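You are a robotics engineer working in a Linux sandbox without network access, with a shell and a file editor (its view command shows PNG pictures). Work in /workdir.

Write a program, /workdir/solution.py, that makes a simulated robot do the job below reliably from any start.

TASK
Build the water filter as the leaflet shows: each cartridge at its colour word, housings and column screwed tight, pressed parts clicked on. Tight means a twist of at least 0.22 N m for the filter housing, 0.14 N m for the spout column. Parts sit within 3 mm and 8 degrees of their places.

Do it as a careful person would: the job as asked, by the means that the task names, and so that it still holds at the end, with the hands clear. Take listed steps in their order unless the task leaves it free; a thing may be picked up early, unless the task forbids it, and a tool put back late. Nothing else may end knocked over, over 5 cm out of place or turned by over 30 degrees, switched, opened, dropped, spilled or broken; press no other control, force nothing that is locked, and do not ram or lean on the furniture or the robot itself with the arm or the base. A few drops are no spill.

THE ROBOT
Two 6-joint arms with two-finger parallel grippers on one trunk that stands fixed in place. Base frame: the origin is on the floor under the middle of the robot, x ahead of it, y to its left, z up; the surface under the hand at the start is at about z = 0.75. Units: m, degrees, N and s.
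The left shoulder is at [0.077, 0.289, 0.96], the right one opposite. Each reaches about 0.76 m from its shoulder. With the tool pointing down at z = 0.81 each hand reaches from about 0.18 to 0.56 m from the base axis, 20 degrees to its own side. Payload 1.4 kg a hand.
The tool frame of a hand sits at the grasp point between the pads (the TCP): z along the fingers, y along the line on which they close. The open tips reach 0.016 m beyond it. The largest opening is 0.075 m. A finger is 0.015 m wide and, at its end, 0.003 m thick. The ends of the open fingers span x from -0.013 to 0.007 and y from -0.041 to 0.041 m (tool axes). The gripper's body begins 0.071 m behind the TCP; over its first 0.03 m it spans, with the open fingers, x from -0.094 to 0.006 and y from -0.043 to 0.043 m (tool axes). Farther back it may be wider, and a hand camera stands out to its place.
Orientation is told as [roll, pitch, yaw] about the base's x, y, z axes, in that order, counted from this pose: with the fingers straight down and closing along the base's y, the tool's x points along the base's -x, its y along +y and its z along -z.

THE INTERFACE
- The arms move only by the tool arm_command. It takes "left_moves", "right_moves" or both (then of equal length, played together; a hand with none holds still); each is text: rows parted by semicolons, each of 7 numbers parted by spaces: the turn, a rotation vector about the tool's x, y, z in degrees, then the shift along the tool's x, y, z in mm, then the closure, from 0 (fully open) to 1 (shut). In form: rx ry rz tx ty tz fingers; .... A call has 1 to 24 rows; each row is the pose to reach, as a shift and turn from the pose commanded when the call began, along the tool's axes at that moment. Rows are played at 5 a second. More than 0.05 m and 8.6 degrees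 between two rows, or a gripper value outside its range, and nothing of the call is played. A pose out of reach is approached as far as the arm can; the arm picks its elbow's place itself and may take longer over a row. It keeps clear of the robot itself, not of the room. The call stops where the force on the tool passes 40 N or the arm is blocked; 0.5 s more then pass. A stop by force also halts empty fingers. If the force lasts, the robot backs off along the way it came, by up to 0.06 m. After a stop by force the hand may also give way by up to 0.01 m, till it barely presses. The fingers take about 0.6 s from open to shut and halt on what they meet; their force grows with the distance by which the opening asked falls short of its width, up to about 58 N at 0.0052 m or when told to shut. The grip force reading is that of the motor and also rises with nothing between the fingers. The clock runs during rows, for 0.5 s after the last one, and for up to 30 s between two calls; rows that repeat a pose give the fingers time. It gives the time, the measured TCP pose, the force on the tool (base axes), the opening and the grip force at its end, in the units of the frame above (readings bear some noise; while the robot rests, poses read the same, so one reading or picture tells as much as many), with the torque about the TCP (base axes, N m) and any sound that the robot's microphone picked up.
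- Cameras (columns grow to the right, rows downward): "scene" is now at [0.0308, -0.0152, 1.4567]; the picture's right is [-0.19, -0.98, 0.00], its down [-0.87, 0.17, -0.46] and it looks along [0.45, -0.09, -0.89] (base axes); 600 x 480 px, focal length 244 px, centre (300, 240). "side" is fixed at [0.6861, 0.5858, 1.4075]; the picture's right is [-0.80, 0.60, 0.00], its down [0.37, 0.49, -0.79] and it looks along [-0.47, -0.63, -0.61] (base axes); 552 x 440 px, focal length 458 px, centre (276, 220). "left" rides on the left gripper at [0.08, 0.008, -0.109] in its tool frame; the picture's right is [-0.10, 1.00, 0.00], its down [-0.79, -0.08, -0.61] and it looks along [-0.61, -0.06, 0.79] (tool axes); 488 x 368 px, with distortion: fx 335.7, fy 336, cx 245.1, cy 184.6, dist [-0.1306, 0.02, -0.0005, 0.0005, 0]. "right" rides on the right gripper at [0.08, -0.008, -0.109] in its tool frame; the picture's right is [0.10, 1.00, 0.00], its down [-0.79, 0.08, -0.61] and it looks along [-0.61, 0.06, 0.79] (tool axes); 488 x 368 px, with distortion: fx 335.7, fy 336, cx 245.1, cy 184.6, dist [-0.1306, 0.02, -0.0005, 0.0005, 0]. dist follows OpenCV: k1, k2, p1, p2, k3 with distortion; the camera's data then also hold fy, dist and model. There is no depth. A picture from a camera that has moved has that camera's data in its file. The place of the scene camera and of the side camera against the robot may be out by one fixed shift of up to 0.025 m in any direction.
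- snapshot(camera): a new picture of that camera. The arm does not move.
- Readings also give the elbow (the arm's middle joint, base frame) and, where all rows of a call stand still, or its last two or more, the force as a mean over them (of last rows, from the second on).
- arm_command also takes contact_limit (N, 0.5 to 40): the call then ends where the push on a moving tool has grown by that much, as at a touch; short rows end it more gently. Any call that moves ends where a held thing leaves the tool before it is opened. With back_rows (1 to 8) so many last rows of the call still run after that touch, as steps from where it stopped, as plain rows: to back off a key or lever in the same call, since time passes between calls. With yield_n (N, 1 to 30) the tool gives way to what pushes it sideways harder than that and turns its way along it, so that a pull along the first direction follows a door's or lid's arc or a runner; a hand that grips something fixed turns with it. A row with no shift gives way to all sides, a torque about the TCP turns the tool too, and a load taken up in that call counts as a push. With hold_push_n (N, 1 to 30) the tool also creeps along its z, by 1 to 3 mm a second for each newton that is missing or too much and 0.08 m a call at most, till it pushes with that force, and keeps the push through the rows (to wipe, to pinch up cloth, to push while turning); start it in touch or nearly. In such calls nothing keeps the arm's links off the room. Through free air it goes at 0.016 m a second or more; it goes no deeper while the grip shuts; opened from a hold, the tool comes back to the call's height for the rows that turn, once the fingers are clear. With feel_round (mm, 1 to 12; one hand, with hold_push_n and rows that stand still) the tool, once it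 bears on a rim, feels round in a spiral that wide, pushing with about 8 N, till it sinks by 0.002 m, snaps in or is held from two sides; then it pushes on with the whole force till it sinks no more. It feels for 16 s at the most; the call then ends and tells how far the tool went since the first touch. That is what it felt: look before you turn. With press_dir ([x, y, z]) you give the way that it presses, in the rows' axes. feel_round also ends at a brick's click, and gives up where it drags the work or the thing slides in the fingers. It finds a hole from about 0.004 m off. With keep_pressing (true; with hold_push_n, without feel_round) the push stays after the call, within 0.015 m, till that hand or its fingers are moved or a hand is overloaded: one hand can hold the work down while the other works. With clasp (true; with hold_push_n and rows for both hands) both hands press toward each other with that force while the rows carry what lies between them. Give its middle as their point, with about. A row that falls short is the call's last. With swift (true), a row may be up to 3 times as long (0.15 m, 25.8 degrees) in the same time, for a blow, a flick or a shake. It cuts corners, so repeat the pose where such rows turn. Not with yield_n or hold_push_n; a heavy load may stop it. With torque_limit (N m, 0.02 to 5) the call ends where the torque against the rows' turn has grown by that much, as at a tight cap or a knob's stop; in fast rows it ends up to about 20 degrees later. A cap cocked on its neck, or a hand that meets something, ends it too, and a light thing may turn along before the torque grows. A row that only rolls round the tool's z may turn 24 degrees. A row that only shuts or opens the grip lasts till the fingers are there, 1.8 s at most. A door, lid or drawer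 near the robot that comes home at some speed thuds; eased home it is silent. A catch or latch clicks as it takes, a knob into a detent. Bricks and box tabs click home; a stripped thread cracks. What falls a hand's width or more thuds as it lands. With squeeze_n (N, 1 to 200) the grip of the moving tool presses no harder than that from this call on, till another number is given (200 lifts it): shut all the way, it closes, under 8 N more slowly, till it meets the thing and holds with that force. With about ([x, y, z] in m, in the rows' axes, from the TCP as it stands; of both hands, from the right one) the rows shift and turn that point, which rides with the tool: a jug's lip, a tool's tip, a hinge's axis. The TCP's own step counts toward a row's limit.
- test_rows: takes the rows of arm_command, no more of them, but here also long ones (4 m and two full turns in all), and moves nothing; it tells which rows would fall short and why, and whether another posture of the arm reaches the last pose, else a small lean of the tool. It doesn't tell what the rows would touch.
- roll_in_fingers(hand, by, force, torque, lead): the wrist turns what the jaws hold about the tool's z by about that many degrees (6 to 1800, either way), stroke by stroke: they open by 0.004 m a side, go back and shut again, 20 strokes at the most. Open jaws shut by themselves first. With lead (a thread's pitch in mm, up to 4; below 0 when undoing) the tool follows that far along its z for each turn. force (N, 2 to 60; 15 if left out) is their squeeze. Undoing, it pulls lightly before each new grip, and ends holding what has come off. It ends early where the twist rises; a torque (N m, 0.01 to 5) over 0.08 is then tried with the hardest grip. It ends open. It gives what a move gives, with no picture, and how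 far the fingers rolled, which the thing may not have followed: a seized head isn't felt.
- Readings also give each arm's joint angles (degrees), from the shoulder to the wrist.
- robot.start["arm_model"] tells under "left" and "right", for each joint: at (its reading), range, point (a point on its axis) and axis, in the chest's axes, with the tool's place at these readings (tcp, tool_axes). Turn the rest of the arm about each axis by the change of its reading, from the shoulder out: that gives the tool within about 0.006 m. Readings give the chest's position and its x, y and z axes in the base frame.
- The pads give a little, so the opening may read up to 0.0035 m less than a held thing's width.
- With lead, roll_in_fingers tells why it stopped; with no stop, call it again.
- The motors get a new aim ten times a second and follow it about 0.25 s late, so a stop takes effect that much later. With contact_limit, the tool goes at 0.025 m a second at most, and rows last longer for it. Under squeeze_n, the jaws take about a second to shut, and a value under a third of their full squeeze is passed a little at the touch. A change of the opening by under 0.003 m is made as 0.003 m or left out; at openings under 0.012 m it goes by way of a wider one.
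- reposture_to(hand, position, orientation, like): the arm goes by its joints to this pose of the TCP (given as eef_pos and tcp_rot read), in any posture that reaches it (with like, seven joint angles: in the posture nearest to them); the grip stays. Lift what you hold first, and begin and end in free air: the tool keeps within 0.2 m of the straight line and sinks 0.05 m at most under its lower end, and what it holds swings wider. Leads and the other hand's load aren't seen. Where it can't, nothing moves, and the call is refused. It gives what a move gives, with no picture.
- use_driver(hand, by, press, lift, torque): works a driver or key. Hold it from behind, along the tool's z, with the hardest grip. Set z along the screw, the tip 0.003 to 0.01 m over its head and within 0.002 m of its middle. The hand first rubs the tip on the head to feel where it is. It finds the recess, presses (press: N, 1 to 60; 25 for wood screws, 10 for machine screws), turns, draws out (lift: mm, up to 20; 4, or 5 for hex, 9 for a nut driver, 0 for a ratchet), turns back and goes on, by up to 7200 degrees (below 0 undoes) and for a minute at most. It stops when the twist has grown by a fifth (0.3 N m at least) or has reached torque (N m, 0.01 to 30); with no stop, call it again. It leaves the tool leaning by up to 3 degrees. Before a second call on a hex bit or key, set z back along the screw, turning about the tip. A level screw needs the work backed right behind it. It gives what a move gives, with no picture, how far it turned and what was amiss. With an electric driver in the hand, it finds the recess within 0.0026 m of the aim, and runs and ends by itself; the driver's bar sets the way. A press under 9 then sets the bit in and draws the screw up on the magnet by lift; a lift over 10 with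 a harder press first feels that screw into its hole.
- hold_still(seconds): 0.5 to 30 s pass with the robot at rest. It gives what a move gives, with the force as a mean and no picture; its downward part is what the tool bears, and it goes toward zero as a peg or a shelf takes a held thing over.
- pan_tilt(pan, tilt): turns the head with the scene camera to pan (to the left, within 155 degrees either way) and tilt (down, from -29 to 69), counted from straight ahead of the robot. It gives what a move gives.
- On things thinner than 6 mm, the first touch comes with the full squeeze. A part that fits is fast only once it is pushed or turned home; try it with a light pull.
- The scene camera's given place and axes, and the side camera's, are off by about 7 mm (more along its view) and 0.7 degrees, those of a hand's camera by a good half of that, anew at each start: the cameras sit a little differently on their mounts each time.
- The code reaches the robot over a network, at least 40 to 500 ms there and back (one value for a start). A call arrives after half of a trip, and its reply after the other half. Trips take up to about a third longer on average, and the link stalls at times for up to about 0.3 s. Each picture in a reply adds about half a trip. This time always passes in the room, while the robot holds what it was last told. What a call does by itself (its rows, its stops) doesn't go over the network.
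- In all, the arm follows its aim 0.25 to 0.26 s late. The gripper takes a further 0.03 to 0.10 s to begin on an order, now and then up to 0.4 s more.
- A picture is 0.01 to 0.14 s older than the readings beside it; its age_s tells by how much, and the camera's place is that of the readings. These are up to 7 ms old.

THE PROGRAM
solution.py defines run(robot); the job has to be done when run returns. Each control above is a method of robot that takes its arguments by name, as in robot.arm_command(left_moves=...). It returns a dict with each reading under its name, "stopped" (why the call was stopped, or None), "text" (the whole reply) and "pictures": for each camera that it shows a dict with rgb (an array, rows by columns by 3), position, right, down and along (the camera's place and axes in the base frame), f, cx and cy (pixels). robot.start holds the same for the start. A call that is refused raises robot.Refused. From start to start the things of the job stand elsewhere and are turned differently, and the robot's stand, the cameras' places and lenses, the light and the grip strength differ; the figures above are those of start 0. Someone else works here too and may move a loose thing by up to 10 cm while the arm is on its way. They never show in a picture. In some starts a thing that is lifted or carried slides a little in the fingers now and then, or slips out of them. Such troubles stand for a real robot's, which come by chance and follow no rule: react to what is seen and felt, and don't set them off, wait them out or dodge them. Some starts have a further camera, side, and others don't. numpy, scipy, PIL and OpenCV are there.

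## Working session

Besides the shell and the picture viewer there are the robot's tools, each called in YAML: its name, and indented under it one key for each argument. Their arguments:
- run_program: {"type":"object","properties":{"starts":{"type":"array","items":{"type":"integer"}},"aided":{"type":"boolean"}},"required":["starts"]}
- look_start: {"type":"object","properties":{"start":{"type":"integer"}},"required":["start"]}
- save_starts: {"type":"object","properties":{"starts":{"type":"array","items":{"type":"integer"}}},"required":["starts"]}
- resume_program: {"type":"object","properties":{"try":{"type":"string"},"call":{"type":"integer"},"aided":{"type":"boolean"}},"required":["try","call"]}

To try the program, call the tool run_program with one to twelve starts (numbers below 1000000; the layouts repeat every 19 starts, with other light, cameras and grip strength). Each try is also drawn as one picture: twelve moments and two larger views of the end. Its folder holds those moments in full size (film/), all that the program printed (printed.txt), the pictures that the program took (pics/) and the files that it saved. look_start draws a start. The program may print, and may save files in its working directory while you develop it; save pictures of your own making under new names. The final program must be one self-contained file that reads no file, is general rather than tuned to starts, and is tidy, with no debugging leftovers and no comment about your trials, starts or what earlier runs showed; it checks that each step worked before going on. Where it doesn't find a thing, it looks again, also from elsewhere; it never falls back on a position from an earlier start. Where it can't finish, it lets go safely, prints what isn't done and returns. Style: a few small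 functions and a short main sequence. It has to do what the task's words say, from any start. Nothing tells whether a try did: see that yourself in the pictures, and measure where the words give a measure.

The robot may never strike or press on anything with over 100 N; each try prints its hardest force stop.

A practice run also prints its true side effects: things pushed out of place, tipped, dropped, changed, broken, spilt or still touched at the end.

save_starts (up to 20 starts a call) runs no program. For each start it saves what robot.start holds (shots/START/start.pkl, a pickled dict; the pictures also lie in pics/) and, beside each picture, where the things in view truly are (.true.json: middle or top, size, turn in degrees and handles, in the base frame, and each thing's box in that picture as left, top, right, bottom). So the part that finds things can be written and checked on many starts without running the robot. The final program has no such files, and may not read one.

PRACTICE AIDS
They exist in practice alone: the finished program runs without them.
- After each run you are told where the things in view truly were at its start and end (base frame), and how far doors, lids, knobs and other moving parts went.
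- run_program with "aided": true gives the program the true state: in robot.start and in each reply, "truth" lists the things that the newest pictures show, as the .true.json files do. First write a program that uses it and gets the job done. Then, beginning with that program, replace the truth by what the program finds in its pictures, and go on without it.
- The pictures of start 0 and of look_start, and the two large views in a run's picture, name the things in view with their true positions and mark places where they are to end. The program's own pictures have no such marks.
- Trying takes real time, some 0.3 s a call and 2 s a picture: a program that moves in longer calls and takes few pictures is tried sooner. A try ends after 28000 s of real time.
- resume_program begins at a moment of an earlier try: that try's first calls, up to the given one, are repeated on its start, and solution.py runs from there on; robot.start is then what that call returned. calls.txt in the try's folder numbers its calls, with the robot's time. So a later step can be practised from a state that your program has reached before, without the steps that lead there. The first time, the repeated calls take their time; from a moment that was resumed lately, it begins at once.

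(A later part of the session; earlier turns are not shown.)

```bash
cd /workdir; cat src/f_shapes.py src/g_find.py
```

```text
# ---------------------------------------------------------------- the parts' shapes

# Two chroma figures and their tolerance; how red, green and blue change on leaving the colour (0: any way);
# and the brightness, against the bright parts of a picture, at which a pixel surely hasn't and surely has it.
Colour = namedtuple('Colour', 'red green tolerance cue shade', defaults=((0, 0, 0), (-1, 0)))
BLUE = Colour(-.14, -.23, .13, (.9, 0, -.9))
ORANGE = Colour(.3, .14, .11, (-1, 1, 0))
RED = Colour(.5, 0, .2, (-1, 1, 0))
GREEN = Colour(-.27, .19, .16, (1.3, -1.3, 0))
BLACK = Colour(0, -.02, .12, (.58, .58, .58), (.45, .3))
WHITE = Colour(.01, .02, .08, shade=(.27, .4))
PALE = Colour(0, 0, .08, shade=(.12, .25))
MIRROR = Colour(0, 0, 9)
CLEAR = None


class Shape:
    """Upright drums (bottom, top, radius, colour) and tubes (centre line, radius, colour), in millimetres.
    The uppermost drum may have a bevel."""

    def __init__(self, drums=(), tubes=(), bevel=0):
        self.bevels = np.r_[np.zeros(len(drums))[1:], bevel * MM]
        self.drums = [(low * MM, high * MM, radius * MM, colour) for low, high, radius, colour in drums]
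        self.tubes = [(np.array(line) * MM, radius * MM, colour) for line, radius, colour in tubes]
        corners = [circle(UP * z, drum[2], 0, 12)[0] for drum in self.drums for z in drum[:2]]
        corners += [line + way * radius for line, radius, _ in self.tubes for way in (*np.eye(3), *-np.eye(3))]
        self.corners = np.vstack(corners)
        self.height, self.hidden = self.corners[:, 2].max(), -1
        self.keyed = bool(drums and tubes)
        self.core = Shape(drums) if self.keyed else self
        self.radius = norm(self.core.corners[:, :2], axis=1).max()

    def sunk(self, depth):
        """The same shape, of which nothing shows below this height."""
        shape = copy.copy(self)
        shape.hidden = depth
        return shape

    def visible(self, points, eye):
        rays = points[:, None] + unit(eye - points)[:, None] * np.geomspace(MM, .12, 24)[:, None]
        away, z = np.hypot(rays[..., 0], rays[..., 1]), rays[..., 2]
        hits = [(z > low - 1e-5) & (z < high + 1e-5) & (away < np.minimum(radius, radius - bevel + high - z) - MM / 10)
                for (low, high, radius, _), bevel in zip(self.drums, self.bevels)]
        for line, radius, _ in self.tubes * self.keyed:
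            ahead = np.linspace(line[:-1], line[1:], 4).reshape(-1, 3) - points[:, None]
            along = (ahead * unit(eye - points)[:, None]).sum(2)
            hits.append((along > 4 * radius) & ((ahead ** 2).sum(2) - along ** 2 < radius ** 2))
        return (points[:, 2] > self.hidden) & ~np.hstack([np.zeros((len(points), 1), bool), *hits]).any(1)

    def blocks(self, T):
        """The room that the shape takes at the pose T."""
        rods = [(UP * low, UP * high, radius) for low, high, radius, _ in self.drums]
        rods += [(line[0], line[-1] * [1, 1, 0] + UP * line[:, 2].max(), radius) for line, radius, _ in self.tubes]
        rods = rods if self.drums else [(UP * self.height, UP * self.height, self.radius)]
        return [block(*carry(T, [a, b]), radius, radius * norm(np.cross(T[:3, :3] @ unit(b - a), UP))) for a, b, radius in rods]

    def outline(self, eye):
        """The edges that show from the point eye."""
        lines, tubes = [], list(self.tubes)
        for k, ((low, high, radius, colour), bevel) in enumerate(zip(self.drums, self.bevels)):
            if colour is CLEAR:
                continue
            count = 24 if radius > 8 * MM else 12
            points, along, out, cue = circle(UP * high, radius - bevel, colour.cue, count)
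            far = (out @ eye < 0)[:, None]
            points += far * (((eye - points) * (out + UP)).sum(1, keepdims=True) > 0) * (out - UP) * bevel
            covered = k + 1 < len(self.drums) and self.drums[k + 1][2] > radius - MM
            lines.append((points, along, np.tile(UP, (count, 1)), cue) if covered else (points, along, out, cue * far * steep(eye, high)))
            if k == 0 or any(colour.cue):
                lines.append(circle(UP * low, radius, colour.cue, count))
            if high - low > 7 * MM:
                count = 3 + int((high - low) / (12 * MM))
                tubes.append((np.linspace(low + 2 * MM, high - 2 * MM, count)[:, None] * UP, radius, colour))
        for line, radius, colour in tubes:
            along, toward = unit(np.gradient(line, axis=0)), eye - line
            toward -= along * (toward * along).sum(1, keepdims=True)
            for side in (-1, 1):
                out = unit(side * np.cross(along, unit(toward)) + toward * radius / (toward ** 2).sum(1, keepdims=True))
                lines.append((line + out * radius, along, out, np.ones((len(line), 3)) * colour.cue))
        outline = join(lines)
        shown = self.visible(outline[0], eye)
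        return tuple(column[shown] for column in outline)

    def skin(self, eye):
        """Points on the faces that show from the point eye, by colour."""
        facing = np.arctan2(eye[1], eye[0]) + np.array([-.6, 0, .6])
        facing = np.c_[np.cos(facing), np.sin(facing), np.zeros(3)]
        patches = [(line + unit(eye - line) * radius, colour) for line, radius, colour in self.tubes]
        for low, high, radius, colour in self.drums:
            wall = [facing * radius + UP * (low + (high - low) * t) for t in (.3, .7)] * int(high - low > 7 * MM)
            top = [circle(UP * (high + MM / 50), radius * .65, 0, 6)[0]] * int(steep(eye, high) or not wall)
            patches.append((np.vstack(wall + top), colour))
        skins = {colour: np.vstack([points for points, other in patches if other == colour]) for _, colour in patches}
        skins = [(points[self.visible(points, eye)], colour) for colour, points in skins.items() if colour not in (CLEAR, MIRROR)]
        return [skin for skin in skins if len(skin[0])]


def steep(eye, height):
    """Whether a glossy level face at this height shows the eye its own colour rather than its surroundings."""
    return eye[2] - height > .55 * norm(eye[:2])


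def arc(x, z, radius, start, end, count):
    return [(x + radius * np.cos(a), 0, z + radius * np.sin(a)) for a in rad(np.linspace(start, end, count))]


def cartridge(colour):
    return Shape([(0, 94, 19.1, colour), (94, 100, 19.3, PALE), (100, 108.3, 6, PALE)], bevel=.4)


# How many there are; the levels for the fingertips; the squeeze; how far it goes into what takes it, and how high over
# the deck it then sits; and for a part with a front, the headings that the hand may have against it and how far it
# leans forward on its peg.
Part = namedtuple('Part', 'shape count levels squeeze entry seat turns lean', defaults=(0, (0,), 0))
WALL = 25.8
PARTS = {
    'housing': Part(Shape([(0, 13.2, 27.4, BLUE), (13.2, 115.4, 26.5, CLEAR), (115.4, 133, 16.8, BLUE)], bevel=2), 3, (69, 118), 35, 10, 4),
    'orange cartridge': Part(cartridge(ORANGE), 1, (50, 66, 82), 30, 19),
    'black cartridge': Part(cartridge(BLACK), 1, (50, 66, 82), 30, 19),
    'white cartridge': Part(cartridge(WHITE), 1, (50, 66, 82), 30, 19),
    'cap': Part(Shape([(0, 14, 11.8, BLUE)], bevel=1.2), 3, (4,), 40, 8, 100),
    'knob': Part(Shape([(0, 18.9, 13.2, GREEN)], bevel=2.2), 1, (5, 8), 50, 9.5),
    'limiter': Part(Shape([(0, 19.4, 6.2, RED)], bevel=.8), 1, (10,), 20, 11.2),
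    'seal': Part(Shape(tubes=[([(x, z, 2) for x, _, z in arc(0, 0, WALL, 0, 350, 36)], 2.15, BLACK)]), 3, (0,), 8, 5, 14, (0, 180)),
    'column': Part(Shape([(0, 54.6, 14.8, MIRROR), (54.6, 60, 9.5, PALE), (60, 72.8, 5.3, PALE)], bevel=.4), 1, (34, 42), 30, 11.2),
    'elbow': Part(Shape([(0, 34, 14.5, PALE), (34, 37, 12, PALE)],
                        [([(x, 0, 30) for x in (16, 18, 20)], 6.5, PALE), ([(x, 0, 30) for x in (23, 25, 27)], 5, PALE)]),
                  1, (14, 22), 50, 11.2, 0, (180, 170, 190, 160, 200, 150, 210, 0, 15, -15)),
    'strainer': Part(Shape([(0, 19.3, 6.5, PALE)], bevel=.2), 1, (10,), 20, 11.2),
    'spout': Part(Shape([(0, 27, 9.6, MIRROR), (27, 29.5, 7, PALE), (29.5, 62, 4.2, MIRROR)],
                        [(arc(21, 67.5, 21, 180, 90, 5) + [(31, 0, 88.5), (40, 0, 88.5)] + arc(50, 75.5, 13, 90, 0, 4)
                          + [(63, 0, 70), (63, 0, 65)], 4.2, MIRROR)]), 1, (46,), 50, 13, 60, (180, 0), 3.3),
}

# ---------------------------------------------------------------- finding shapes in pictures

def likeness(view, colour):
    """How well each pixel has this colour, from 0 to 1. The dark grey fingers give the white balance."""
    if 'chroma' not in view.maps:
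        fingers = np.zeros(view.grey.shape, np.uint8)
        for piece in view.gripper[[1, 4]]:
            cv2.fillConvexPoly(fingers, cv2.convexHull(piece.round().astype(np.int32)), 1)
        grey = view.rgb[(fingers > 0) & (view.grey < np.percentile(view.grey[fingers > 0], 70))].mean(0) + 3
        r, g, b = np.moveaxis(view.rgb * grey.mean() / grey, 2, 0)
        total = r + g + b
        view.maps['chroma'] = (r - g) / (total + 12), (g - b) / (total + 12), total / np.percentile(total, 90)
    if colour not in view.maps:
        red, green, shade = view.maps['chroma']
        like = np.exp(-((red - colour.red) ** 2 + (green - colour.green) ** 2) ** 2 / colour.tolerance ** 4)
        view.maps[colour] = like * np.clip((shade - colour.shade[0]) / (colour.shade[1] - colour.shade[0]), 0, 1)
    return view.maps[colour]


def edge_maps(view):
    """For eight directions, one below the other: how surely an edge across that direction runs by each pixel."""
    if 'edges' not in view.maps:
        rgb = cv2.GaussianBlur(view.rgb, (0, 0), .7)
        gx, gy = (cv2.Sobel(rgb, -1, *d) / 8 / (rgb.mean(2, keepdims=True) + 15) for d in ((1, 0), (0, 1)))
        across = [norm(gx * np.cos(a) + gy * np.sin(a), axis=2) for a in np.arange(8, dtype=np.float32) * np.pi / 8]
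        maps = [np.clip((across[k] - 1.5 * across[k - 4] - .005) / .04, 0, 1) for k in range(8)]
        view.maps['edges'] = cv2.dilate(np.vstack(maps), np.ones((3, 3)))
    return view.maps['edges']


def colour_score(view, shape, T, shifts):
    """For each shift of the pose T, how well the worst of the shape's colours suits the picture, outside the hand's shadow."""
    scores = [np.ones(len(shifts))]
    for points, colour in shape.skin(carry(inv(T), view.pose[:3, 3])):
        pixels, seen = view.sight(points, T, shifts)
        seen &= (carry(T, points) - view.tool[:3, 3]) @ view.tool[:3, 2] + (shifts @ view.tool[:3, 2])[:, None] > -20 * MM
        scores.append(((sample(likeness(view, colour), pixels) * seen).sum(1) + .4) / (seen.sum(1) + .5))
    return np.min(scores, 0)


def edge_score(view, shape, T, shifts):
    """For each shift of the pose T, how much of the shape's outline is there and how much of it is in sight."""
    outline = shape.outline(carry(inv(T), view.pose[:3, 3]))
    way = (np.arctan2(*view.normals(outline, T).T[::-1]) * 8 / np.pi).round() % 8
    pixels, seen = view.sight(outline[0], T, shifts)
    pixels[..., 1] += way * len(view.grey)
    return (sample(edge_maps(view), pixels) * seen).sum(1) / (seen.sum(1) + 3), seen.mean(1)


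def weight(view, T):
    """How much a view tells of a thing at the pose T."""
    return min(1, (.3 / norm(view.pose[:3, 3] - T[:3, 3])) ** 2)


def grid(cells, step):
    line = (np.arange(cells) - (cells - 1) / 2) * step
    return np.array([(x, y, 0) for x in line for y in line])


def scan(views, shape, T, tiles, cells=30, step=3 * MM):
    """How well the shape suits all the views at each place of a grid of tiles round the pose T: places and scores."""
    shifts = grid(cells, step)
    middles = (np.moveaxis(np.indices((*tiles, 1)), 0, -1)[:, :, 0] - np.subtract((*tiles, 1), 1) / 2) * cells * step
    total, weights = np.zeros((2, tiles[0] * cells, tiles[1] * cells))
    for view in views:
        score, share = np.zeros((2, *total.shape))
        for i, j in np.ndindex(*tiles):
            at, tile = frame(p=middles[i, j]) @ T, np.s_[i * cells:(i + 1) * cells, j * cells:(j + 1) * cells]
            seen = view.sight(UP[None] * shape.height / 2, at, shifts)[1][:, 0] if weight(view, at) > .3 else [0]
            if np.mean(seen) > .1:
                suits = colour_score(view, shape, at, shifts)
                edges, seen = edge_score(view, shape, at, shifts) if (suits * seen).max() > .3 else (0, seen)
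                score[tile], share[tile] = np.reshape([suits * edges, seen ** 2 * weight(view, at)], (2, cells, cells))
        total += cv2.dilate(score, np.ones((3, 3))) * share
        weights += share
    score = cv2.GaussianBlur(total / (weights + .5), (0, 0), .7)
    places = (middles[:, None, :, None] + shifts.reshape(cells, 1, cells, 3)).reshape(*total.shape, 3)
    return T[:3, 3] + places, score - cv2.GaussianBlur(score, (0, 0), 24 * MM / step)


def best_heading(views, shape, T):
    """The pose T, turned so that the shape's nozzle or hook suits the views best."""
    def suits(T):
        found = [(edge_score(view, shape, T, grid(5, 1.5 * MM)), weight(view, T)) for view in views]
        return sum((edges * seen).max() * share for (edges, seen), share in found)

    return max((T @ flat(0, 0, 0, rad(degrees)) for degrees in range(0, 360, 6)), key=suits)


def fit(view, shape, T, doubt, reaches=(8, 4, 2)):
    """Fits a shape to a picture from near the pose T. Gives the pose, how well it suits and how much is in sight."""
    def outline(T):
        return shape.outline(carry(inv(T), view.pose[:3, 3]))

    T = T @ twist(adjust(view, T, doubt, lambda T, reach: edge_matches(view, outline(T), T, reach), reaches)[0])
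    lines = outline(T)
    pixels, normals, contrast = view.edges(lines, T, 3)
    seen = np.isfinite(contrast)
    misses = ((view.project(lines[0], T) - pixels) * normals).sum(1)
    edges = np.minimum(contrast / .12, 1) * np.exp(-(misses / (.8 + .1 / norm(view.pose[:3, 3] - T[:3, 3]))) ** 2)
    return T, edges[seen].sum() / (seen.sum() + 3) * colour_score(view, shape, T, grid(1, 0))[0], seen.mean()
```

```bash
cd /workdir; cat src/h_bench.py src/i_plan.py
```

```text
# ---------------------------------------------------------------- what stands on the table

BOX = np.array(list(itertools.product((-125, 125), (-63, 63), (0, 30)))) * MM
TRAY = TABLE + 3.7 * MM
SEEN = .2
# Places (x, y to the hand's own side), pitch and yaw from which a hand sees its half of the table.
SURVEY = ((.44, .05, 20, -90), (.34, .05, 10, -60), (.28, .15, 20, 60), (.28, .25, 20, 60), (.44, .25, 20, 90), (.52, .22, 35, 10),
          (.5, .38, 35, 0), (.34, .35, 20, 90), (.28, .35, 20, -60), (.24, .45, 10, -30), (.46, .46, 25, -45), (.24, .25, -5, 0))
# Pitches, and swings away from the arm's own heading, from which a hand looks at a point.
LOOKS = ((10, 0), (30, 0), (10, 50), (40, 30), (5, -50), (20, -35), (25, 60), (45, -25), (50, 0), (35, -50),
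         (-10, 25), (0, 90), (0, -90), (-20, -30), (-25, 0))


def world():
    return np.eye(4)


def apart(A, B):
    return norm(A[:2, 3] - B[:2, 3])


class Thing:
    """A part, at its pose in the frame of what carries it: the table, the base or a hand."""

    def __init__(self, kind, T):
        self.kind, self.part, self.shape = kind, PARTS[kind], PARTS[kind].shape
        self.carrier, self.local, self.mounted, self.failed, self.turned = world, T, False, [], 0

    def put(self, T, carrier=None):
        self.carrier = carrier or self.carrier
        self.local = inv(self.carrier()) @ T

    def pose(self):
        return self.carrier() @ self.local

    def top(self):
        return self.pose()[2, 3] + self.shape.height

    def under(self, T, shape):
        """Whether this thing stands under or inside that shape at the pose T."""
        return apart(self.pose(), T) < 15 * MM and self.top() < T[2, 3] + shape.height


class Bench:
    """The hands, the base and the parts: where they are, and how to see them and get by them."""

    def __init__(self, robot):
        self.rig, self.things, self.vacant, self.phantoms = Rig(), [], [], []
        self.hands = [Hand(robot, self.rig, side) for side in ('right', 'left')]

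    def on_base(self, points):
        return (abs(carry(inv(self.rig.base()), points)[..., :2]) < BOX[-1, :2]).all(-1)

    def base_blocks(self):
        base = self.rig.base()
        deck = [block(*carry(base, [(x * MM, y * MM, DECK) for x in (-108, 108)]), 21 * MM) for y in (-42, 0, 42)]
        collars = [block(*carry(base, [hole, hole + UP * collar(hole)[0]]), collar(hole)[2], 3 * MM) for hole in HOLES]
        return deck + collars + [block(*carry(base, [PIN, PIN]), 4 * MM, 10 * MM)]

    def obstacles(self, hand):
        if not self.things:
            return [block(UP * .89, UP * .89, 2)]
        blocks = [one for thing in self.things if thing is not hand.load for one in thing.shape.blocks(thing.pose())]
        return blocks + self.base_blocks() + [block(UP * .762, UP * .762, 2)]

    def move(self, hand, goal):
        """Takes a hand to the goal by the lowest route that keeps clear of everything, with the other out of the way."""
        for other in self.hands:
            if other is not hand and norm(other.pose()[:3, 3] - other.parking[:3, 3]) > .05:
                other.go(*self.route(other, other.parking))
        hand.go(*self.route(hand, goal))

    def route(self, hand, goal):
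        start, balls, blocks = hand.pose(), hand.balls(), self.obstacles(hand)

        def margin(goals):
            poses = [start] + hand.path(goals)
            gaps = np.array([clearance(T, balls, blocks) for T in poses])
            way = np.cumsum([0, *norm(np.diff([carry(T, balls[::9, :3])[:, :2] for T in poses], axis=0), axis=2).max(1)])
            needs = np.minimum(np.minimum(gaps[0] + .3 * way, gaps[-1] + .3 * (way[-1] - way)), 22 * MM)
            return (gaps - needs).min() + 3 * MM - sum(not hand.reaches(T) for T in poses[1:-1]) * 4 * MM

        def via(T, z):
            return hand.nearest(raised(T, z - T[2, 3])) if z > T[2, 3] + 5 * MM else None

        best = margin([goal]), [goal]
        for z in np.arange(min(start[2, 3], goal[2, 3]) + .02, 1.1, .02):
            if best[0] < 0:
                goals = [T for T in (via(start, z), via(goal, z), goal) if T is not None]
                best = max(best, (margin(goals), goals), key=lambda route: route[0])
        if best[0] < 0: say('   ROUTE margin %.1f'%(best[0]*1000), [T[:3,3] for T in best[1]])
        return best[1]

    def mask(self, view, T=None, shape=None):
        """Tells a view what may hide this shape at the pose T or, with none, what may hide the base."""
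        others = [thing for thing in self.things if thing.kind != 'seal'
                  and (T is None or not thing.under(raised(T, 9 * MM), shape))]
        beside_base = T is not None and T[2, 3] < TABLE + DECK - 9 * MM
        view.mask([carry(thing.pose(), thing.shape.corners) for thing in others] + [carry(self.rig.base(), BOX)] * int(beside_base))

    def measure(self, view, thing, doubt, seek=0, hidden=-1):
        """Fits a thing to a view from near where it should be. Gives its pose and how well that suits."""
        T, shape = thing.pose(), thing.shape.sunk(hidden)
        self.mask(view, T, shape)
        starts = [T]
        if seek:
            shifts = grid(int(seek / MM) | 1, 2 * MM)
            scores = colour_score(view, shape, T, shifts) * edge_score(view, shape, T, shifts)[0]
            starts.append(frame(p=shifts[scores.argmax()]) @ T)
        if not shape.drums:
            starts += [T @ twist([np.cos(a) / 6, np.sin(a) / 6, 0, 0, 0, 0]) for T in starts for a in range(6)]
        T, quality, seen = max((fit(view, shape, T, doubt) for T in starts), key=lambda found: found[1])
        fitted(view, thing, T, quality, seen)
        return T, quality * min(seen / (.25 if seek else .1), 1)

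    def see_base(self, view):
        self.mask(view)
        self.rig.loosen_base(1, .4)
        b0=self.rig.base()
        seen = self.rig.see_base(view)
        say('    base',seen,deg(inv(b0)@self.rig.base())[2:5])
        return seen

    def vantages(self, hand, point):
        """Poses from which the hand's camera sees this point, as low as is safe."""
        middle = point + unit((hand.root[:3, 3] - point) * [1, 1, 0]) * min(.04, max(point[0] - .25, 0))
        balls, blocks = hand.balls(), self.obstacles(hand)
        for pitch, swing in LOOKS:
            R = tool(middle, pitch, hand.azimuth(middle) + swing * hand.outward)[:3, :3]
            eye, ray = R @ [.08, 0, -.109], R @ [-.35, 0, .937]
            poses = (frame(R, middle - eye + ray * (height + eye[2]) / ray[2]) for height in (.12, .15, .18, .21, .24))
            poses = (T for T in poses if not behind_trunk(T[:3, 3] + eye, point - [.02, 0, 0]) and hand.reaches(T)
                     and clearance(T, balls, blocks) > 15 * MM)
            yield from itertools.islice(poses, 1)

    def find_base(self, hand):
        """Looks for the base, first where it was last seen."""
        spots = [np.array([x, y, TABLE + DECK]) for x, y in ((.47, -.09), (.36, -.05), (.55, -.1), (.45, .1), (.45, -.25))]
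        spots = [self.rig.base()[:3, 3] + UP * DECK] * 3 * self.rig.found + spots * 2
        for count in range(12):
            poses = list(self.vantages(hand, spots.pop(0)))
            if not poses:
                continue
            self.move(hand, poses[count % min(len(poses), 3)])
            view = hand.look()
            if self.things and self.see_base(view):
                return
            if self.things and count == 2:
                self.rig.loosen_base(60, 15)
            if not self.things or count >= 2:
                found, likeliest = self.rig.find_base(view)
                say('  find_base', hand.side, found, likeliest[:2,3], hand.aligned)
                if found:
                    return
                spots.insert(count % 2, likeliest[:3, 3] + UP * DECK)
        raise Mishap('the base was not found')

    def calibrate(self, hand):
        """Learns the errors of an arm by looking at the base from several sides."""
        self.find_base(hand)
        good = 0
        for T in list(self.vantages(hand, self.rig.base()[:3, 3] + UP * DECK)) * 2:
            if good < 5:
                self.move(hand, T)
                pre=inv(hand.pose())@self.rig.base()
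                good += self.rig.see_base(hand.look(), (10, 4, 2))
                say('  cal',good,hand.aligned,deg(pre@inv(inv(hand.pose())@self.rig.base())))
        if good < 3:
            raise Mishap('the base was not seen well enough')

    def survey(self, hand, jitter=0):
        """Views of the hand's half of the table."""
        views, hand.opening = [], 0
        for x, y, pitch, yaw in SURVEY:
            T = tool((x, y * hand.outward, .96), pitch, yaw * hand.outward + jitter)
            if hand.reaches(T):
                self.move(hand, T)
                views.append(hand.look())
                if not self.things:
                    self.rig.see_base(views[-1])
        return views

    def take_stock(self):
        """Finds the base, calibrates both arms on it and finds the parts."""
        views = []
        self.rig.forget()
        for hand in self.hands:
            hand.aligned, hand.opening = False, OPEN
            self.calibrate(hand)
            views += self.survey(hand)
        self.rig.pin(lambda x: x[48:])
        for kind in PARTS:
            self.detect(views, kind)

    def detect(self, views, kind, middle=(.47, 0), tiles=(8, 15), leniency=1):
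        """Adds the things of this kind that the views show and that are missing."""
        shape, count = PARTS[kind].shape, PARTS[kind].count
        bodies = [carry(thing.pose(), thing.shape.corners) for thing in self.things] + [carry(self.rig.base(), BOX)]
        for view in views:
            view.pose = self.rig.tool(view.hand.side, view.q) @ self.rig.mount(view.hand)
            view.mask(bodies)
        places, scores = scan(views, shape.core, flat(*middle, TRAY if shape.drums else TRAY + 5 * MM), tiles)
        scores[self.on_base(places)] = 0
        for phantom in self.phantoms:
            scores[norm(places[..., :2] - phantom.pose()[:2, 3], axis=2) < 15 * MM] *= .6 if phantom.kind == kind else 1
        least = .14 if kind in ('housing', 'orange cartridge', 'cap', 'knob', 'limiter') else .26
        while sum(thing.kind == kind for thing in self.things) < count:
            for thing in self.things:
                room = max(thing.shape.radius + shape.radius - 8 * MM, 15 * MM)
                scores[norm(places[..., :2] - thing.pose()[:2, 3], axis=2) < room] = 0
            if scores.max() < least * leniency:
                say('  MISSING', kind, '%.2f'%scores.max(), places.reshape(-1, 3)[scores.argmax()]*1000)
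                break
            T = flat(*places.reshape(-1, 3)[scores.argmax()])
            if shape.keyed:
                T = best_heading([view for view in views if view.sight(UP[None] * .02, T)[1][0]], shape, T)
            self.things.append(Thing(kind, T))
            say('  found', kind, '%.2f'%scores.max(), (T[:3,3]*1000).round(), round(np.degrees(heading(T))))

    def loose(self, kind):
        """The things of this kind that are yet to be mounted. With none at hand it looks for them, ever more widely."""
        def found():
            return [thing for thing in self.things if thing.kind == kind and not thing.mounted]

        lost = [phantom.pose() for phantom in self.phantoms if phantom.kind == kind][-1:]
        for T in lost * (sum(thing.kind == kind for thing in self.things) < PARTS[kind].count):
            self.detect(self.look_round(T[:3, 3]), kind, T[:2, 3], (4, 4))
        for jitter, leniency in (15, .9), (-15, .6):
            if not found():
                self.detect([view for hand in self.hands for view in self.survey(hand, jitter)], kind, leniency=leniency)
        if not found():
            raise Unfinished(f'no {kind} was found')
        return found()

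    def nearer(self, point):
        return min(self.hands, key=lambda hand: norm(point - hand.root[:3, 3]))

    def look_round(self, point):
        """Views of the table round a point."""
        hand = self.nearer(point)
        views, hand.opening = [], 0
        for k, shift in enumerate(((0, 0, 0), (.06, .06, 0), (.06, -.06, 0), (-.05, -.06, 0), (-.05, .06, 0))):
            poses = list(self.vantages(hand, np.array([*point[:2], TABLE + DECK]) + shift))
            if poses:
                self.move(hand, poses[k % len(poses)])
                views.append(hand.look())
        return views

    def lose(self, thing):
        """Forgets a thing that is not where it should be."""
        thing.put(thing.pose(), world)
        self.things.remove(thing)
        self.phantoms.append(thing)
        for hand in self.hands:
            hand.load = None if hand.load is thing else hand.load


# ---------------------------------------------------------------- choosing how to hold a part

# The tool's pose in the part's frame, the height of the fingertips there, the part's width, and what speaks against it.
Grip = namedtuple('Grip', 'frame level width cost')
Plan = namedtuple('Plan', 'cost hand grip poses')
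PITCHES = -20, -10, 0, 10, 20, 27, 34, 41, 48, 55, 62
ROOM = 17 * MM


def pitch_cost(pitch):
    return ((pitch - 18) / 20) ** 2


def wall_grip(radius, level, pitch, turn, cost=0):
    """A grip on the wall of a ring, at the ring's +y side."""
    side = 1 if abs(turn) < 90 else -1
    T = flat(0, 0, 0, rad(turn)) @ tool((0, side * radius * MM, level * MM), pitch) @ frame(p=(-pitch / 7 * MM, 0, -16 * MM))
    return Grip(T, level * MM, 4.3 * MM, pitch_cost(pitch) + cost)


@functools.cache
def grips(kind):
    part, found = PARTS[kind], []
    for (rank, level), pitch, turn in itertools.product(enumerate(part.levels), PITCHES, part.turns):
        if kind == 'seal':
            found.append(wall_grip(WALL, level, pitch, turn))
            continue
        height = level + 6 * np.cos(rad(pitch)) + 6.5 * abs(np.sin(rad(pitch)))
        width = 2 * next(radius for _, high, radius, _ in part.shape.drums if high > level * MM)
        cost = pitch_cost(pitch) + rank * (4 if kind == 'housing' else 1) + (np.sin(rad(turn)) / .35) ** 2
        found.append(Grip(tool(UP * height * MM, pitch, turn) @ frame(p=(0, 0, -10 * MM)), level * MM, width, cost))
    return found


class Site:
    """A pose at which a thing is gripped or let go, and what stands round it. The hand has to reach it from above,
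    with the thing at least as high as rise, turned by each of the swings and pushing with this force. A round thing
    may have any heading. Seals lie on rails that run from front to back, and the fingers have to miss those."""

    def __init__(self, bench, thing, T, rise=0, swings=(0,), force=0, keyed=False):
        self.thing, self.T, self.rise, self.swings, self.force, self.known = thing, T, rise, swings, force, {}
        self.keyed = keyed or thing.shape.keyed
        self.on_rails = thing.kind == 'seal' and not bench.on_base(T[:3, 3])
        others = [other for other in bench.things if other is not thing and not other.under(T, thing.shape)]
        self.beside = [one for other in others for one in other.shape.blocks(other.pose())]
        self.below = [block(UP * TABLE, UP * TRAY, 2)]
        (self.below if bench.on_base(T[:3, 3]) else self.beside).extend(bench.base_blocks())

    def cost(self, hand, grip, T):
        low = T @ grip.frame
        high = raised(low, max(self.rise, clear_of(self.thing, grip)))
        if not (hand.reaches(low) and hand.reaches(high)) or low[1, 3] * hand.outward < -.25:
            return np.inf
        balls = gripper_balls(round(min(grip.width + ROOM, OPEN), 3))
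        gap = min(clearance(low, balls, self.beside), clearance(low, balls[54:], self.below)) / MM
        q = np.degrees([hand.joints(low), hand.joints(high)])
        limit = np.minimum(q - np.degrees(LOW), np.degrees(HIGH) - q).min()
        failed = sum(np.exp(-(norm(low - pose) / .3) ** 2 - (apart(low, pose) / .03) ** 2) for pose in self.thing.failed)
        sight = np.linspace([*carry(high, hand.mount[:3, 3]), 0], [*T[:3, 3] + UP * self.thing.shape.height / 2, 8 * MM], 6)
        hidden = 2.5 if behind_trunk(sight[0, :3], T[:3, 3] - [.01, 0, 0]) else min(-clearance(world(), sight, self.beside) / (8 * MM), 1.5)
        rails = self.on_rails * 4 * (abs(low[1, 1]) - .3)
        weak = 5 * (self.force > 0 and not hand.allows(hand.pressing(low, inv(grip.frame), self.force)))
        faults = ((15 - gap) / 4, 7 - gap, (-41 - q[0, 2]) / 5, (8 - limit) / 3, abs(q[0, 4]) / 50, abs(q[0, 5]) / 80,
                  hidden, weak, rails)
        return (np.maximum(faults, 0) ** 2).sum() + 5 * failed if gap > 0 else np.inf

    def turned(self, grip, yaw):
        """The thing's pose with which the tool has this heading."""
        return self.T @ flat(0, 0, 0, rad(yaw + 90) - np.arctan2(*(self.T @ grip.frame)[1::-1, 1]))

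    def best(self, hand, grip):
        """The least cost of this grip here, and the thing's pose for it."""
        if (hand, id(grip)) not in self.known:
            yaws = hand.azimuth(self.T[:3, 3]) + np.arange(-90, 91, 15)
            poses = [self.T] if self.keyed else [self.turned(grip, yaw) for yaw in yaws]
            costs = np.array([self.cost(hand, grip, T) for T in poses] + [np.inf] * len(self.swings))
            costs = np.max([np.roll(costs, k) for k in self.swings], 0)
            self.known[hand, id(grip)] = costs.min(), poses[costs.argmin()]
        return self.known[hand, id(grip)]


def clear_of(thing, grip):
    """How far the hand has to rise for its fingers to be well clear of the thing."""
    return thing.shape.height - grip.level + 20 * MM


def plan(bench, choices, *sites):
    """The hand and the grip that serve best at all these sites."""
    best = Plan(np.inf, None, None, None)
    for grip, hand in itertools.product(sorted(choices, key=lambda grip: grip.cost), bench.hands):
        cost, poses = grip.cost, []
        for site in sites:
            if cost < best.cost:
                more, T = site.best(hand, grip)
                cost, poses = cost + more, poses + [T]
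        if cost < best.cost:
            best = Plan(cost, hand, grip, poses)
    return best


def plan_transfer(bench, thing, target):
    """The best plan to take a thing to the target or, where no one grip will do, to a free spot on the way.
    Also tells which of these it is."""
    source, choices = Site(bench, thing, thing.pose()), grips(thing.kind)
    best = plan(bench, choices, source, target)
    total, direct = best.cost, True
    for T in free_spots(bench, thing):
        if total > 14 and apart(T, thing.pose()) > 30 * MM and thing.kind != 'spout':
            spot = Site(bench, thing, T)
            first = plan(bench, choices, source, spot)
            cost = first.cost + 6 + (plan(bench, choices, spot, target).cost if first.cost + 6 < total else 0)
            if cost < total:
                best, total, direct = first, cost, False
    return total, best, direct


def free_spots(bench, thing):
    """Poses at which a thing can be stood: where others stood before, and on the base's deck."""
    points = bench.vacant + [carry(bench.rig.base(), (x * MM, -38 * MM, DECK)) for x in (-90, 0, 75)]
    blocks = [one for other in bench.things if other is not thing for one in other.shape.blocks(other.pose())]
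    foot, blocks = np.array([[0, 0, 0, thing.shape.radius]]), blocks + bench.base_blocks()[3:]
    return [flat(*point, rad(degrees)) for point in points if clearance(frame(p=point), foot, blocks) > 3 * MM
            for degrees in range(0, 360, 45 if thing.shape.keyed else 360)]


def plan_strokes(bench, thing):
    """The hand, the grip, the thing's pose at the start and the angle of the longest stroke that turns it."""
    site, best = Site(bench, thing, thing.pose()), (-np.inf,)
    for hand, grip in itertools.product(bench.hands, grips(thing.kind)):
        poses = [site.turned(grip, hand.azimuth(site.T[:3, 3]) + yaw) for yaw in range(90, -91, -10)]
        costs = [site.cost(hand, grip, T) for T in poses]
        for first, last in itertools.combinations(range(len(poses)), 2):
            worth = 6 * np.log(min(last - first, 14)) - max(costs[first:last + 1]) / 2 - grip.cost / 4 + grip.level / (10 * MM)
            if worth > best[0] and last - first <= 14:
                best = worth, hand, grip, poses[first], 10 * (last - first)
    if len(best) == 1:
        raise Mishap(f'there is no room to turn the {thing.kind}')
    return best[1:]
```

```bash
cd /workdir; cat src/j_skills.py
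```

```text
# ---------------------------------------------------------------- picking and putting

def sightings(bench, hand, thing):
    """Views of a thing: from where the hand is, and then from other sides."""
    middle = thing.pose()[:3, 3] + UP * thing.shape.height / 2
    for T in itertools.chain([None], itertools.islice(bench.vantages(hand, middle), 3)):
        if T is not None:
            bench.move(hand, T)
        view = hand.look()
        if bench.on_base(middle):
            bench.see_base(view)
        yield view


def locate(bench, view, thing, seek=0):
    """Notes where the view shows a loose thing. True if it does."""
    def standing(T, z):
        return T if ring else flat(*T[:2, 3], z, heading(T)) @ frame(turn(1, rad(thing.part.lean)))

    old, ring = thing.pose(), thing.kind == 'seal'
    thing.put(standing(old, TABLE + DECK if bench.on_base(old[:3, 3]) else TRAY))
    doubt = spread((7, 7, 1), (5, 5, 2.5)) if ring else spread((.3, .3, 8 if thing.shape.keyed else .01), (5, 5, 1.8))
    T, quality = bench.measure(view, thing, doubt, seek)
    seen = quality >= (.33 if thing.kind in ('column', 'strainer', 'elbow', 'seal') else SEEN)
    thing.put(standing(T, T[2, 3]) if seen else old)
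    return seen


def differ(A, B, millimetres, degrees):
    x = untwist(inv(A) @ B)
    return norm(x[3:]) > millimetres * MM or norm(x[:3]) > rad(degrees)


def holds(hand, grip):
    return -3 * MM < hand.width - grip.width < 2.2 * MM


def pick_up(bench, hand, thing, grip):
    """Grips a thing from above, and lifts it."""
    if apart(hand.pose(), thing.pose() @ grip.frame) > 12 * MM or differ(hand.pose(), thing.pose() @ grip.frame, 200, 15):
        bench.move(hand, raised(thing.pose() @ grip.frame, clear_of(thing, grip)))
    hand.go(raised(thing.pose() @ grip.frame, 10 * MM), step=15 * MM)
    hand.go(thing.pose() @ grip.frame, step=5 * MM, free=False)
    if thing.kind != 'seal' and locate(bench, hand.look(), thing) and differ(hand.pose(), thing.pose() @ grip.frame, 3.5, 5):
        hand.go(thing.pose() @ grip.frame, step=5 * MM, free=False)
    say('   at grasp', deg(inv(thing.pose() @ grip.frame) @ hand.pose()))
    hand.jaws(0, 6 if thing.kind == 'seal' else 2, squeeze_n=thing.part.squeeze)
    say('   width %.1f of %.1f' % (hand.width*1000, grip.width*1000))
    if not holds(hand, grip):
        thing.failed.append(hand.pose())
        withdraw(hand, thing, grip)
        raise Mishap(f'the fingers missed the {thing.kind}')
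    if thing.kind not in ('seal', 'spout') and not bench.on_base(thing.pose()[:3, 3]):
        bench.vacant.append(thing.pose()[:3, 3])
    hand.load, hand.grip = thing, grip
    thing.put(thing.pose(), hand.pose)
    thing.local[1, 3] -= carry(thing.local, (0, WALL * MM * (thing.kind == 'seal'), grip.level))[1]
    gripped = hand.pose()
    lifted = raised(gripped, min(clear_of(thing, grip), 35 * MM))
    hand.go(lifted, step=10 * MM)
    say('   lag %.1f' % ((lifted[2,3]-hand.pose()[2,3])*1000))
    if thing.kind == 'seal' and lifted[2, 3] - hand.pose()[2, 3] > 7.5 * MM:
        hand.go(gripped, step=3 * MM, free=False)
        thing.failed.append(hand.pose())
        let_go(hand, thing.pose(), world)
        raise Mishap('the tray came up with the seal')


def withdraw(hand, thing, grip):
    """Eases off, opens and rises clear of the thing."""
    hand.play(hand.q)
    hand.jaws(grip.width + ROOM)
    hand.go(hand.nearest(raised(hand.pose(), clear_of(thing, grip))), step=12 * MM)


def let_go(hand, T, carrier):
    thing, hand.load = hand.load, None
    thing.put(T, carrier)
    withdraw(hand, thing, hand.grip)


def inspect(bench, hand):
    """Looks how the held thing lies in the fingers. Gives the view."""
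    thing, view = hand.load, hand.look()
    lean = 4 if thing.kind == 'seal' else 1 if thing.shape.height < 40 * MM or thing.shape.keyed else 2.5
    kept = bench.measure(view, thing, spread(lean, 3, hand.grip.level))
    slid = bench.measure(view, thing, spread(12, 6, hand.grip.level), 14 * MM)
    T, quality = slid if slid[1] > 1.35 * kept[1] or kept[1] < SEEN else kept
    if quality < SEEN or not holds(hand, hand.grip):
        raise Mishap(f'the {thing.kind} does not lie well in the fingers')
    thing.put(T)
    hand.grip = hand.grip._replace(frame=inv(thing.local))
    return view


def put_down(bench, hand, T):
    """Stands the held thing at the pose T."""
    bench.move(hand, hand.holding(raised(T, 20 * MM)))
    with contextlib.suppress(Mishap):
        inspect(bench, hand)
    hand.go(hand.holding(raised(T, 10 * MM)), hand.holding(raised(T, -5 * MM)), step=4 * MM, free=False)
    say('   put down', deg(inv(T) @ hand.load.pose()))
    let_go(hand, flat(*hand.load.pose()[:2, 3], T[2, 3], heading(T)), world)


def fetch(bench, kind, seat):
    """Gets a part of this kind into a hand that can take it to the seat, if need be by way of a spot between."""
    for _ in range(10):
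        things = bench.loose(kind)
        target = seat_site(bench, things[0], seat)
        thing = min(things, key=lambda thing: min(plan(bench, grips(kind), Site(bench, thing, thing.pose()), target).cost, 20)
                    + 30 * apart(thing.pose(), target.T))
        total, (_, hand, grip, poses), direct = plan_transfer(bench, thing, target)
        if total == np.inf:
            bench.lose(thing)
            raise Mishap(f'no hand can get at the {kind}')
        say('  plan', kind, (thing.pose()[:3,3]*1000).round(), '%.1f'%total, hand.side, 'direct' if direct else 'RELAY', about(poses[0] @ grip.frame), about(poses[1] @ grip.frame), 'level %d'%round(grip.level*1000))
        thing.put(poses[0])
        hand.opening = min(grip.width + ROOM, OPEN)
        bench.move(hand, raised(poses[0] @ grip.frame, clear_of(thing, grip)))
        if not any(locate(bench, view, thing, 14 * MM) for view in sightings(bench, hand, thing)):
            say('  NOT THERE')
            bench.lose(thing)
        elif not differ(poses[0], thing.pose(), 9, 12):
            pick_up(bench, hand, thing, grip)
            if direct:
                return hand
            put_down(bench, hand, poses[1])
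    raise Mishap(f'the {kind} could not be fetched')


def recover(bench, keep):
    """After a mishap: gets the hands clear, and puts down what they still hold unless it is to be kept."""
    for hand in bench.hands:
        thing = hand.load
        if thing:
            thing.failed.append(hand.pose())
        hand.play(hand.q)
        if thing and not holds(hand, hand.grip):
            bench.lose(thing)
        if not hand.load:
            hand.jaws(max(hand.width + ROOM * (hand.opening < hand.width), hand.opening))
        for _ in range(8):
            if clearance(hand.pose(), hand.balls(), bench.obstacles(hand)) < 5 * MM:
                hand.go(hand.nearest(raised(hand.pose(), 25 * MM)), step=12 * MM)
        if hand.load and not keep:
            plans = [Site(bench, thing, T).best(hand, hand.grip) for T in free_spots(bench, thing)]
            put_down(bench, hand, min(plans, key=lambda plan: plan[0])[1])


# ---------------------------------------------------------------- mounting

# Where to feel for a hole, in millimetres along and across the hand's heading.
SEARCH = (0, 0), (1.7, 0), (-1.7, 0), (0, 1.7), (0, -1.7), (3.4, 0), (-3.4, 0)
ROCKING = (0, 0), (0, 4), (0, -4), (4, 0), (-4, 0), (0, 0)
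PRESSED = {'elbow': 21, 'knob': 26, 'spout': 18}
# The thread's lead, and the twist to tighten it to, as read with the joints' friction in it.
THREADS = {'housing': (3 * MM, .5), 'column': (2 * MM, .42)}
TURNS, FIRST_TURN = 3 * 360, 45
COLLAR = Shape([(0, 14, 23, CLEAR)])
ASKEW = frame(turn(0, rad(-16.5)), (0, MM, 7.5 * MM)), frame(turn(0, rad(-22)), (0, 3 * MM, 8.5 * MM))
PINCHES = [wall_grip(24, .5, pitch, turn + off, (off / 15) ** 2)._replace(width=8 * MM)
           for pitch in PITCHES for turn in (0, 180) for off in (0, 15, -15, 30, -30, 45, -45)]


def seat_site(bench, thing, seat):
    T = bench.rig.base() @ seat
    tops = [other.top() - T[2, 3] for other in bench.things if other is not thing and other.under(T, thing.shape)]
    rise = max(tops + [thing.part.entry * MM]) + 12 * MM
    return Site(bench, thing, T, rise, range(4 if thing.kind in THREADS else 1), PRESSED.get(thing.kind, 0))


def approach(bench, hand, seat):
    """Brings the held thing over its seat. Gives the pose that it is to have, as the camera sees it from there."""
    thing, sure = hand.load, False
    for _ in range(4):
        site = seat_site(bench, thing, seat)
        cost, T = site.best(hand, hand.grip)
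        if cost == np.inf:
            break
        goal, local = hand.holding(raised(T, site.rise)), inv(bench.rig.base()) @ T
        bench.move(hand, goal)
        view = inspect(bench, hand)
        sure |= bench.see_base(view)
        T = bench.rig.base() @ local
        for support in bench.things:
            if support.mounted and support.shape.height > 50 * MM and apart(support.pose(), T) < 15 * MM:
                seen, quality = bench.measure(view, support, spread(.4, (2, 2, 1)), 6 * MM)
                if quality >= SEEN:
                    T, sure = frame(p=(seen - support.pose())[:3] @ [0, 0, support.shape.height, 1]) @ T, True
        if not sure:
            bench.find_base(hand)
            sure = True
        elif not differ(goal, hand.holding(raised(T, site.rise)), 7, 5):
            return T
    raise Mishap(f'the {thing.kind} could not be brought to its place')


def feel_in(hand, T):
    """Gives, one after the other, poses near T over which the held thing has gone in."""
    part, axes = hand.load.part, turn(2, heading(hand.pose() @ frame(DOWN)))
    for offset in SEARCH:
        seat = frame(p=axes @ (*offset, 0) * MM) @ T
        depth, needed = {'housing': (4, -3), 'column': (7, 3.5)}.get(hand.load.kind, (8, 4.3))
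        if hand.peck(raised(seat, part.entry * MM), depth * MM) > needed * MM:
            yield seat
        hand.go(hand.holding(raised(seat, (part.entry + 7) * MM)), step=5 * MM, free=False)
    raise Mishap(f'the {hand.load.kind} did not go in')


def press_on(hand, T):
    """Pushes the held thing ever harder till it clicks."""
    hand.heard = ''
    seat = next(feel_in(hand, T))
    most = PRESSED[hand.load.kind]
    pushes = [(force, 0, 0) for force in np.linspace(3, most, 5)] + [(most + 4, *lean) for lean in ROCKING]
    for force, *lean in pushes:
        if 'snap' not in hand.heard:
            hand.push(seat @ twist([*rad(lean), 0, 0, 0, 0]), force)
            say('    push %.0f'%force, lean, '%.1f'%(hand.height_over(seat)*1000), hand.heard, hand.robot.last[hand.side+'_ft_force'], hand.robot.last[hand.side+'_ft_torque'])
    hand.push(seat, 0)
    say('    eased', deg(inv(seat) @ hand.load.pose()))
    if 'snap' not in hand.heard:
        raise Mishap(f'the {hand.load.kind} did not click')


def drop_in(hand, T):
    """Lowers the held thing into its hole."""
    seat = next(feel_in(hand, T))
    hand.go(hand.holding(seat), step=4 * MM, free=False)
    say('    lowered', deg(inv(seat) @ hand.load.pose()))
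    height = hand.push(seat, 2)
    say('    pushed', deg(inv(seat) @ hand.load.pose()))
    if height > 6 * MM:
        raise Mishap(f'the {hand.load.kind} did not go down')


def swing(hand, T, G, first, last, step=7, **options):
    """Turns the tool, whose pose in the frame T is G, clockwise round T's upright from one angle to another.
    Gives the angle reached, and whether a twist stopped it."""
    angles = np.linspace(first, last, int(abs(last - first) / step) + 2)[1:]
    poses = [T @ flat(0, 0, 0, -rad(angle)) @ G for angle in angles]
    stopped = hand.follow(poses, free=last < first, swift=step > 8, **options)
    return -np.degrees(heading(inv(T) @ hand.pose() @ inv(G))), stopped


def start_thread(hand, T):
    """Turns the held thing onto its thread till a pull shows that it has caught."""
    for seat in feel_in(hand, T):
        height = hand.push(seat, 2)
        swing(hand, raised(seat, height - 2 * MM), hand.grip.frame, 0, FIRST_TURN)
        turned = seat @ flat(0, 0, 0, -rad(FIRST_TURN))
        lift = hand.push(turned, -3) - height
        say('    thread height %.1f lift %.1f'%(height*1000, lift*1000))
        if lift < 5 * MM:
            hand.push(turned, 0)
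            hand.load.turned = FIRST_TURN
            return
        swing(hand, raised(seat, height + lift), hand.grip.frame, FIRST_TURN, 0)


def tighten(hand, T, G, first, last, torque):
    """Turns on in small steps till the twist at rest is this high. Gives the angle reached, and whether it is."""
    for aim in np.arange(first + 2, last + 1, 2):
        angle, _ = swing(hand, T, G, aim - 1, aim, rest=2)
        say('      static %.0f %.1f'%(aim-first,angle-first), hand.torque, hand.heard)
        if hand.torque >= torque:
            break
    return angle, hand.torque >= torque


def screw_home(bench, thing, seat):
    """Turns a thing down its thread stroke by stroke, and tightens it slowly."""
    (lead, torque), base = THREADS[thing.kind], bench.rig.base
    hand, grip, start, span = plan_strokes(bench, thing)
    say('  strokes', hand.side, about(start @ grip.frame), span, 'level %d'%round(grip.level*1000))
    hand.opening = min(grip.width + ROOM, OPEN)
    bench.move(hand, raised(start @ grip.frame, clear_of(thing, grip)))
    view = hand.look()
    bench.see_base(view)
    axis, quality = bench.measure(view, thing, spread(.3, (1, 1, 3)))
    if quality < SEEN:
        raise Mishap(f'the {thing.kind} was not seen on its thread')
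    low = flat(*axis[:2, 3], (base() @ seat)[2, 3], heading(start))
    angle, snug = 0, False
    hand.go(raised(low, lead * max(TURNS - thing.turned, 0) / 360) @ grip.frame, step=10 * MM)
    while thing.turned < TURNS + 400:
        T = raised(low, lead * max(TURNS - thing.turned, 0) / 360)
        first = min(angle, max(span / 2 - 15, 0)) if snug else 0
        swing(hand, T, grip.frame, angle, first, 15)
        hand.jaws(0, squeeze_n=58 if snug else 20)
        if not holds(hand, grip):
            raise Mishap(f'the fingers missed the {thing.kind}')
        if snug:
            angle, stopped = tighten(hand, T, grip.frame, first, min(first + 32, span), torque)
        elif thing.turned + span < TURNS - 40:
            angle, stopped = swing(hand, T, grip.frame, first, span, 13)
        else:
            angle, stopped = swing(hand, T, grip.frame, first, span, torque_limit=.15)
        thing.turned += angle - first
        say('    stroke', snug, '%.0f..%.0f'%(first, angle), 'turned %.0f'%thing.turned, stopped, hand.robot.last[hand.side+'_ft_torque'], deg(inv(T) @ hand.pose() @ inv(grip.frame))[3:], hand.heard)
        if snug and stopped:
            withdraw(hand, thing, grip)
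            return check_seated(bench, hand, thing, seat)
        snug = stopped
        hand.opening = grip.width + ROOM
    raise Mishap(f'the {thing.kind} did not come tight')


def low_side(view, seat):
    """How surely a seal is round the collar at the seat, and the heading of its low side if it hangs askew there."""
    ring, eye, found = circle(UP * 2.3 * MM, WALL * MM, 0, 48)[0], carry(inv(seat), view.pose[:3, 3]), []
    for angle, askew in (None, None), *itertools.product(rad(range(0, 360, 15)), ASKEW):
        points = ring if angle is None else carry(flat(0, 0, 0, angle) @ askew, ring)
        pixels, seen = view.sight(points, seat)
        seen &= COLLAR.visible(points, eye)
        found.append((sample(likeness(view, BLACK), pixels)[seen].sum() / (seen.sum() + 1), angle))
    say('    seal flat %.2f'%found[0][0], 'hang %.2f %.0f'%(max(found[1:])[0], np.degrees(max(found[1:])[1])))
    return max(found, key=lambda one: one[0])


def lay_seal(hand, T):
    """Lowers the held seal over its collar till the fingertips are at the rim."""
    tips = carry(hand.holding(T), np.array([(6.5, 0, 16), (-6, 0, 16)]) * MM)[:, 2].min()
    low = hand.holding(raised(T, T[2, 3] - MM - tips))
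    hand.go(raised(low, 12 * MM), low, step=3 * MM, free=False)
    say('    release', deg(inv(T) @ hand.load.pose()))


def settle_seal(bench, hand, thing):
    """Where a seal hangs askew on its collar, pinches its low side to the collar and lifts that till it falls."""
    for _ in range(4):
        found = (low_side(view, thing.pose()) for view in sightings(bench, hand, thing))
        sure, angle = next((one for one in found if one[0] > .5), (0, None))
        if not sure:
            bench.lose(thing)
        if angle is None:
            break
        _, hand, grip, poses = plan(bench, PINCHES, Site(bench, thing, thing.pose() @ flat(0, 0, 0, angle), 35 * MM, keyed=True))
        hand.opening = grip.width + ROOM
        say('    pinch', hand.side, about(poses[0] @ grip.frame))
        bench.move(hand, raised(poses[0] @ grip.frame, 35 * MM))
        hand.go(poses[0] @ grip.frame, step=4 * MM, free=False)
        hand.jaws(0, 6, squeeze_n=3)
        say('    width %.1f'%(hand.width*1000), deg(inv(poses[0] @ grip.frame) @ hand.pose()), SEALS(thing))
        hand.go(raised(hand.pose(), 26 * MM), step=3 * MM, free=False, until='left the tool')
        say('    width %.1f'%(hand.width*1000), deg(inv(poses[0] @ grip.frame) @ hand.pose()), SEALS(thing))
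        hand.jaws(grip.width + ROOM)
        hand.go(raised(poses[0] @ grip.frame, 40 * MM), step=10 * MM)
    if angle is not None or not sure:
        raise Mishap('the seal did not lie down round its collar')
    thing.mounted = True


def check_seated(bench, hand, thing, seat):
    """Looks, if need be from several sides, whether a thing sits on its seat."""
    thing.put(bench.rig.base() @ seat, bench.rig.base)
    hidden = -1 if thing.kind in ('cap', *PRESSED, *THREADS) else thing.part.entry * MM
    for view in sightings(bench, hand, thing):
        T, quality = bench.measure(view, thing, spread((1, 1, 5), (1, 1, 3)), hidden=hidden)
        if quality >= SEEN and not differ(T, thing.pose(), 3, 7):
            thing.mounted = True
            return
    bench.lose(thing)
    raise Mishap(f'the {thing.kind} was not seen on its seat')


def mount(bench, kind, seat):
    """Puts a part of this kind on its seat, or goes on with one that is on the way there."""
    started = [thing for thing in bench.things if thing.kind == kind and thing.carrier == bench.rig.base and not thing.mounted]
    if started and kind in THREADS:
        return screw_home(bench, started[0], seat)
    if started and kind == 'seal':
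        return settle_seal(bench, bench.nearer(started[0].pose()[:3, 3]), started[0])
    hand = next((hand for hand in bench.hands if hand.load), None) or fetch(bench, kind, seat)
    thing, T = hand.load, approach(bench, hand, seat)
    if kind == 'seal':
        lay_seal(hand, T)
        let_go(hand, raised(bench.rig.base() @ seat, -thing.part.seat * MM), bench.rig.base)
        say('    truth', SEALS(thing))
        return settle_seal(bench, hand, thing)
    if kind in THREADS:
        start_thread(hand, T)
        let_go(hand, raised(bench.rig.base() @ seat, 3 * THREADS[kind][0]), bench.rig.base)
        return screw_home(bench, thing, seat)
    (press_on if kind in PRESSED else drop_in)(hand, T)
    let_go(hand, bench.rig.base() @ seat, bench.rig.base)
    check_seated(bench, hand, thing, seat)
```

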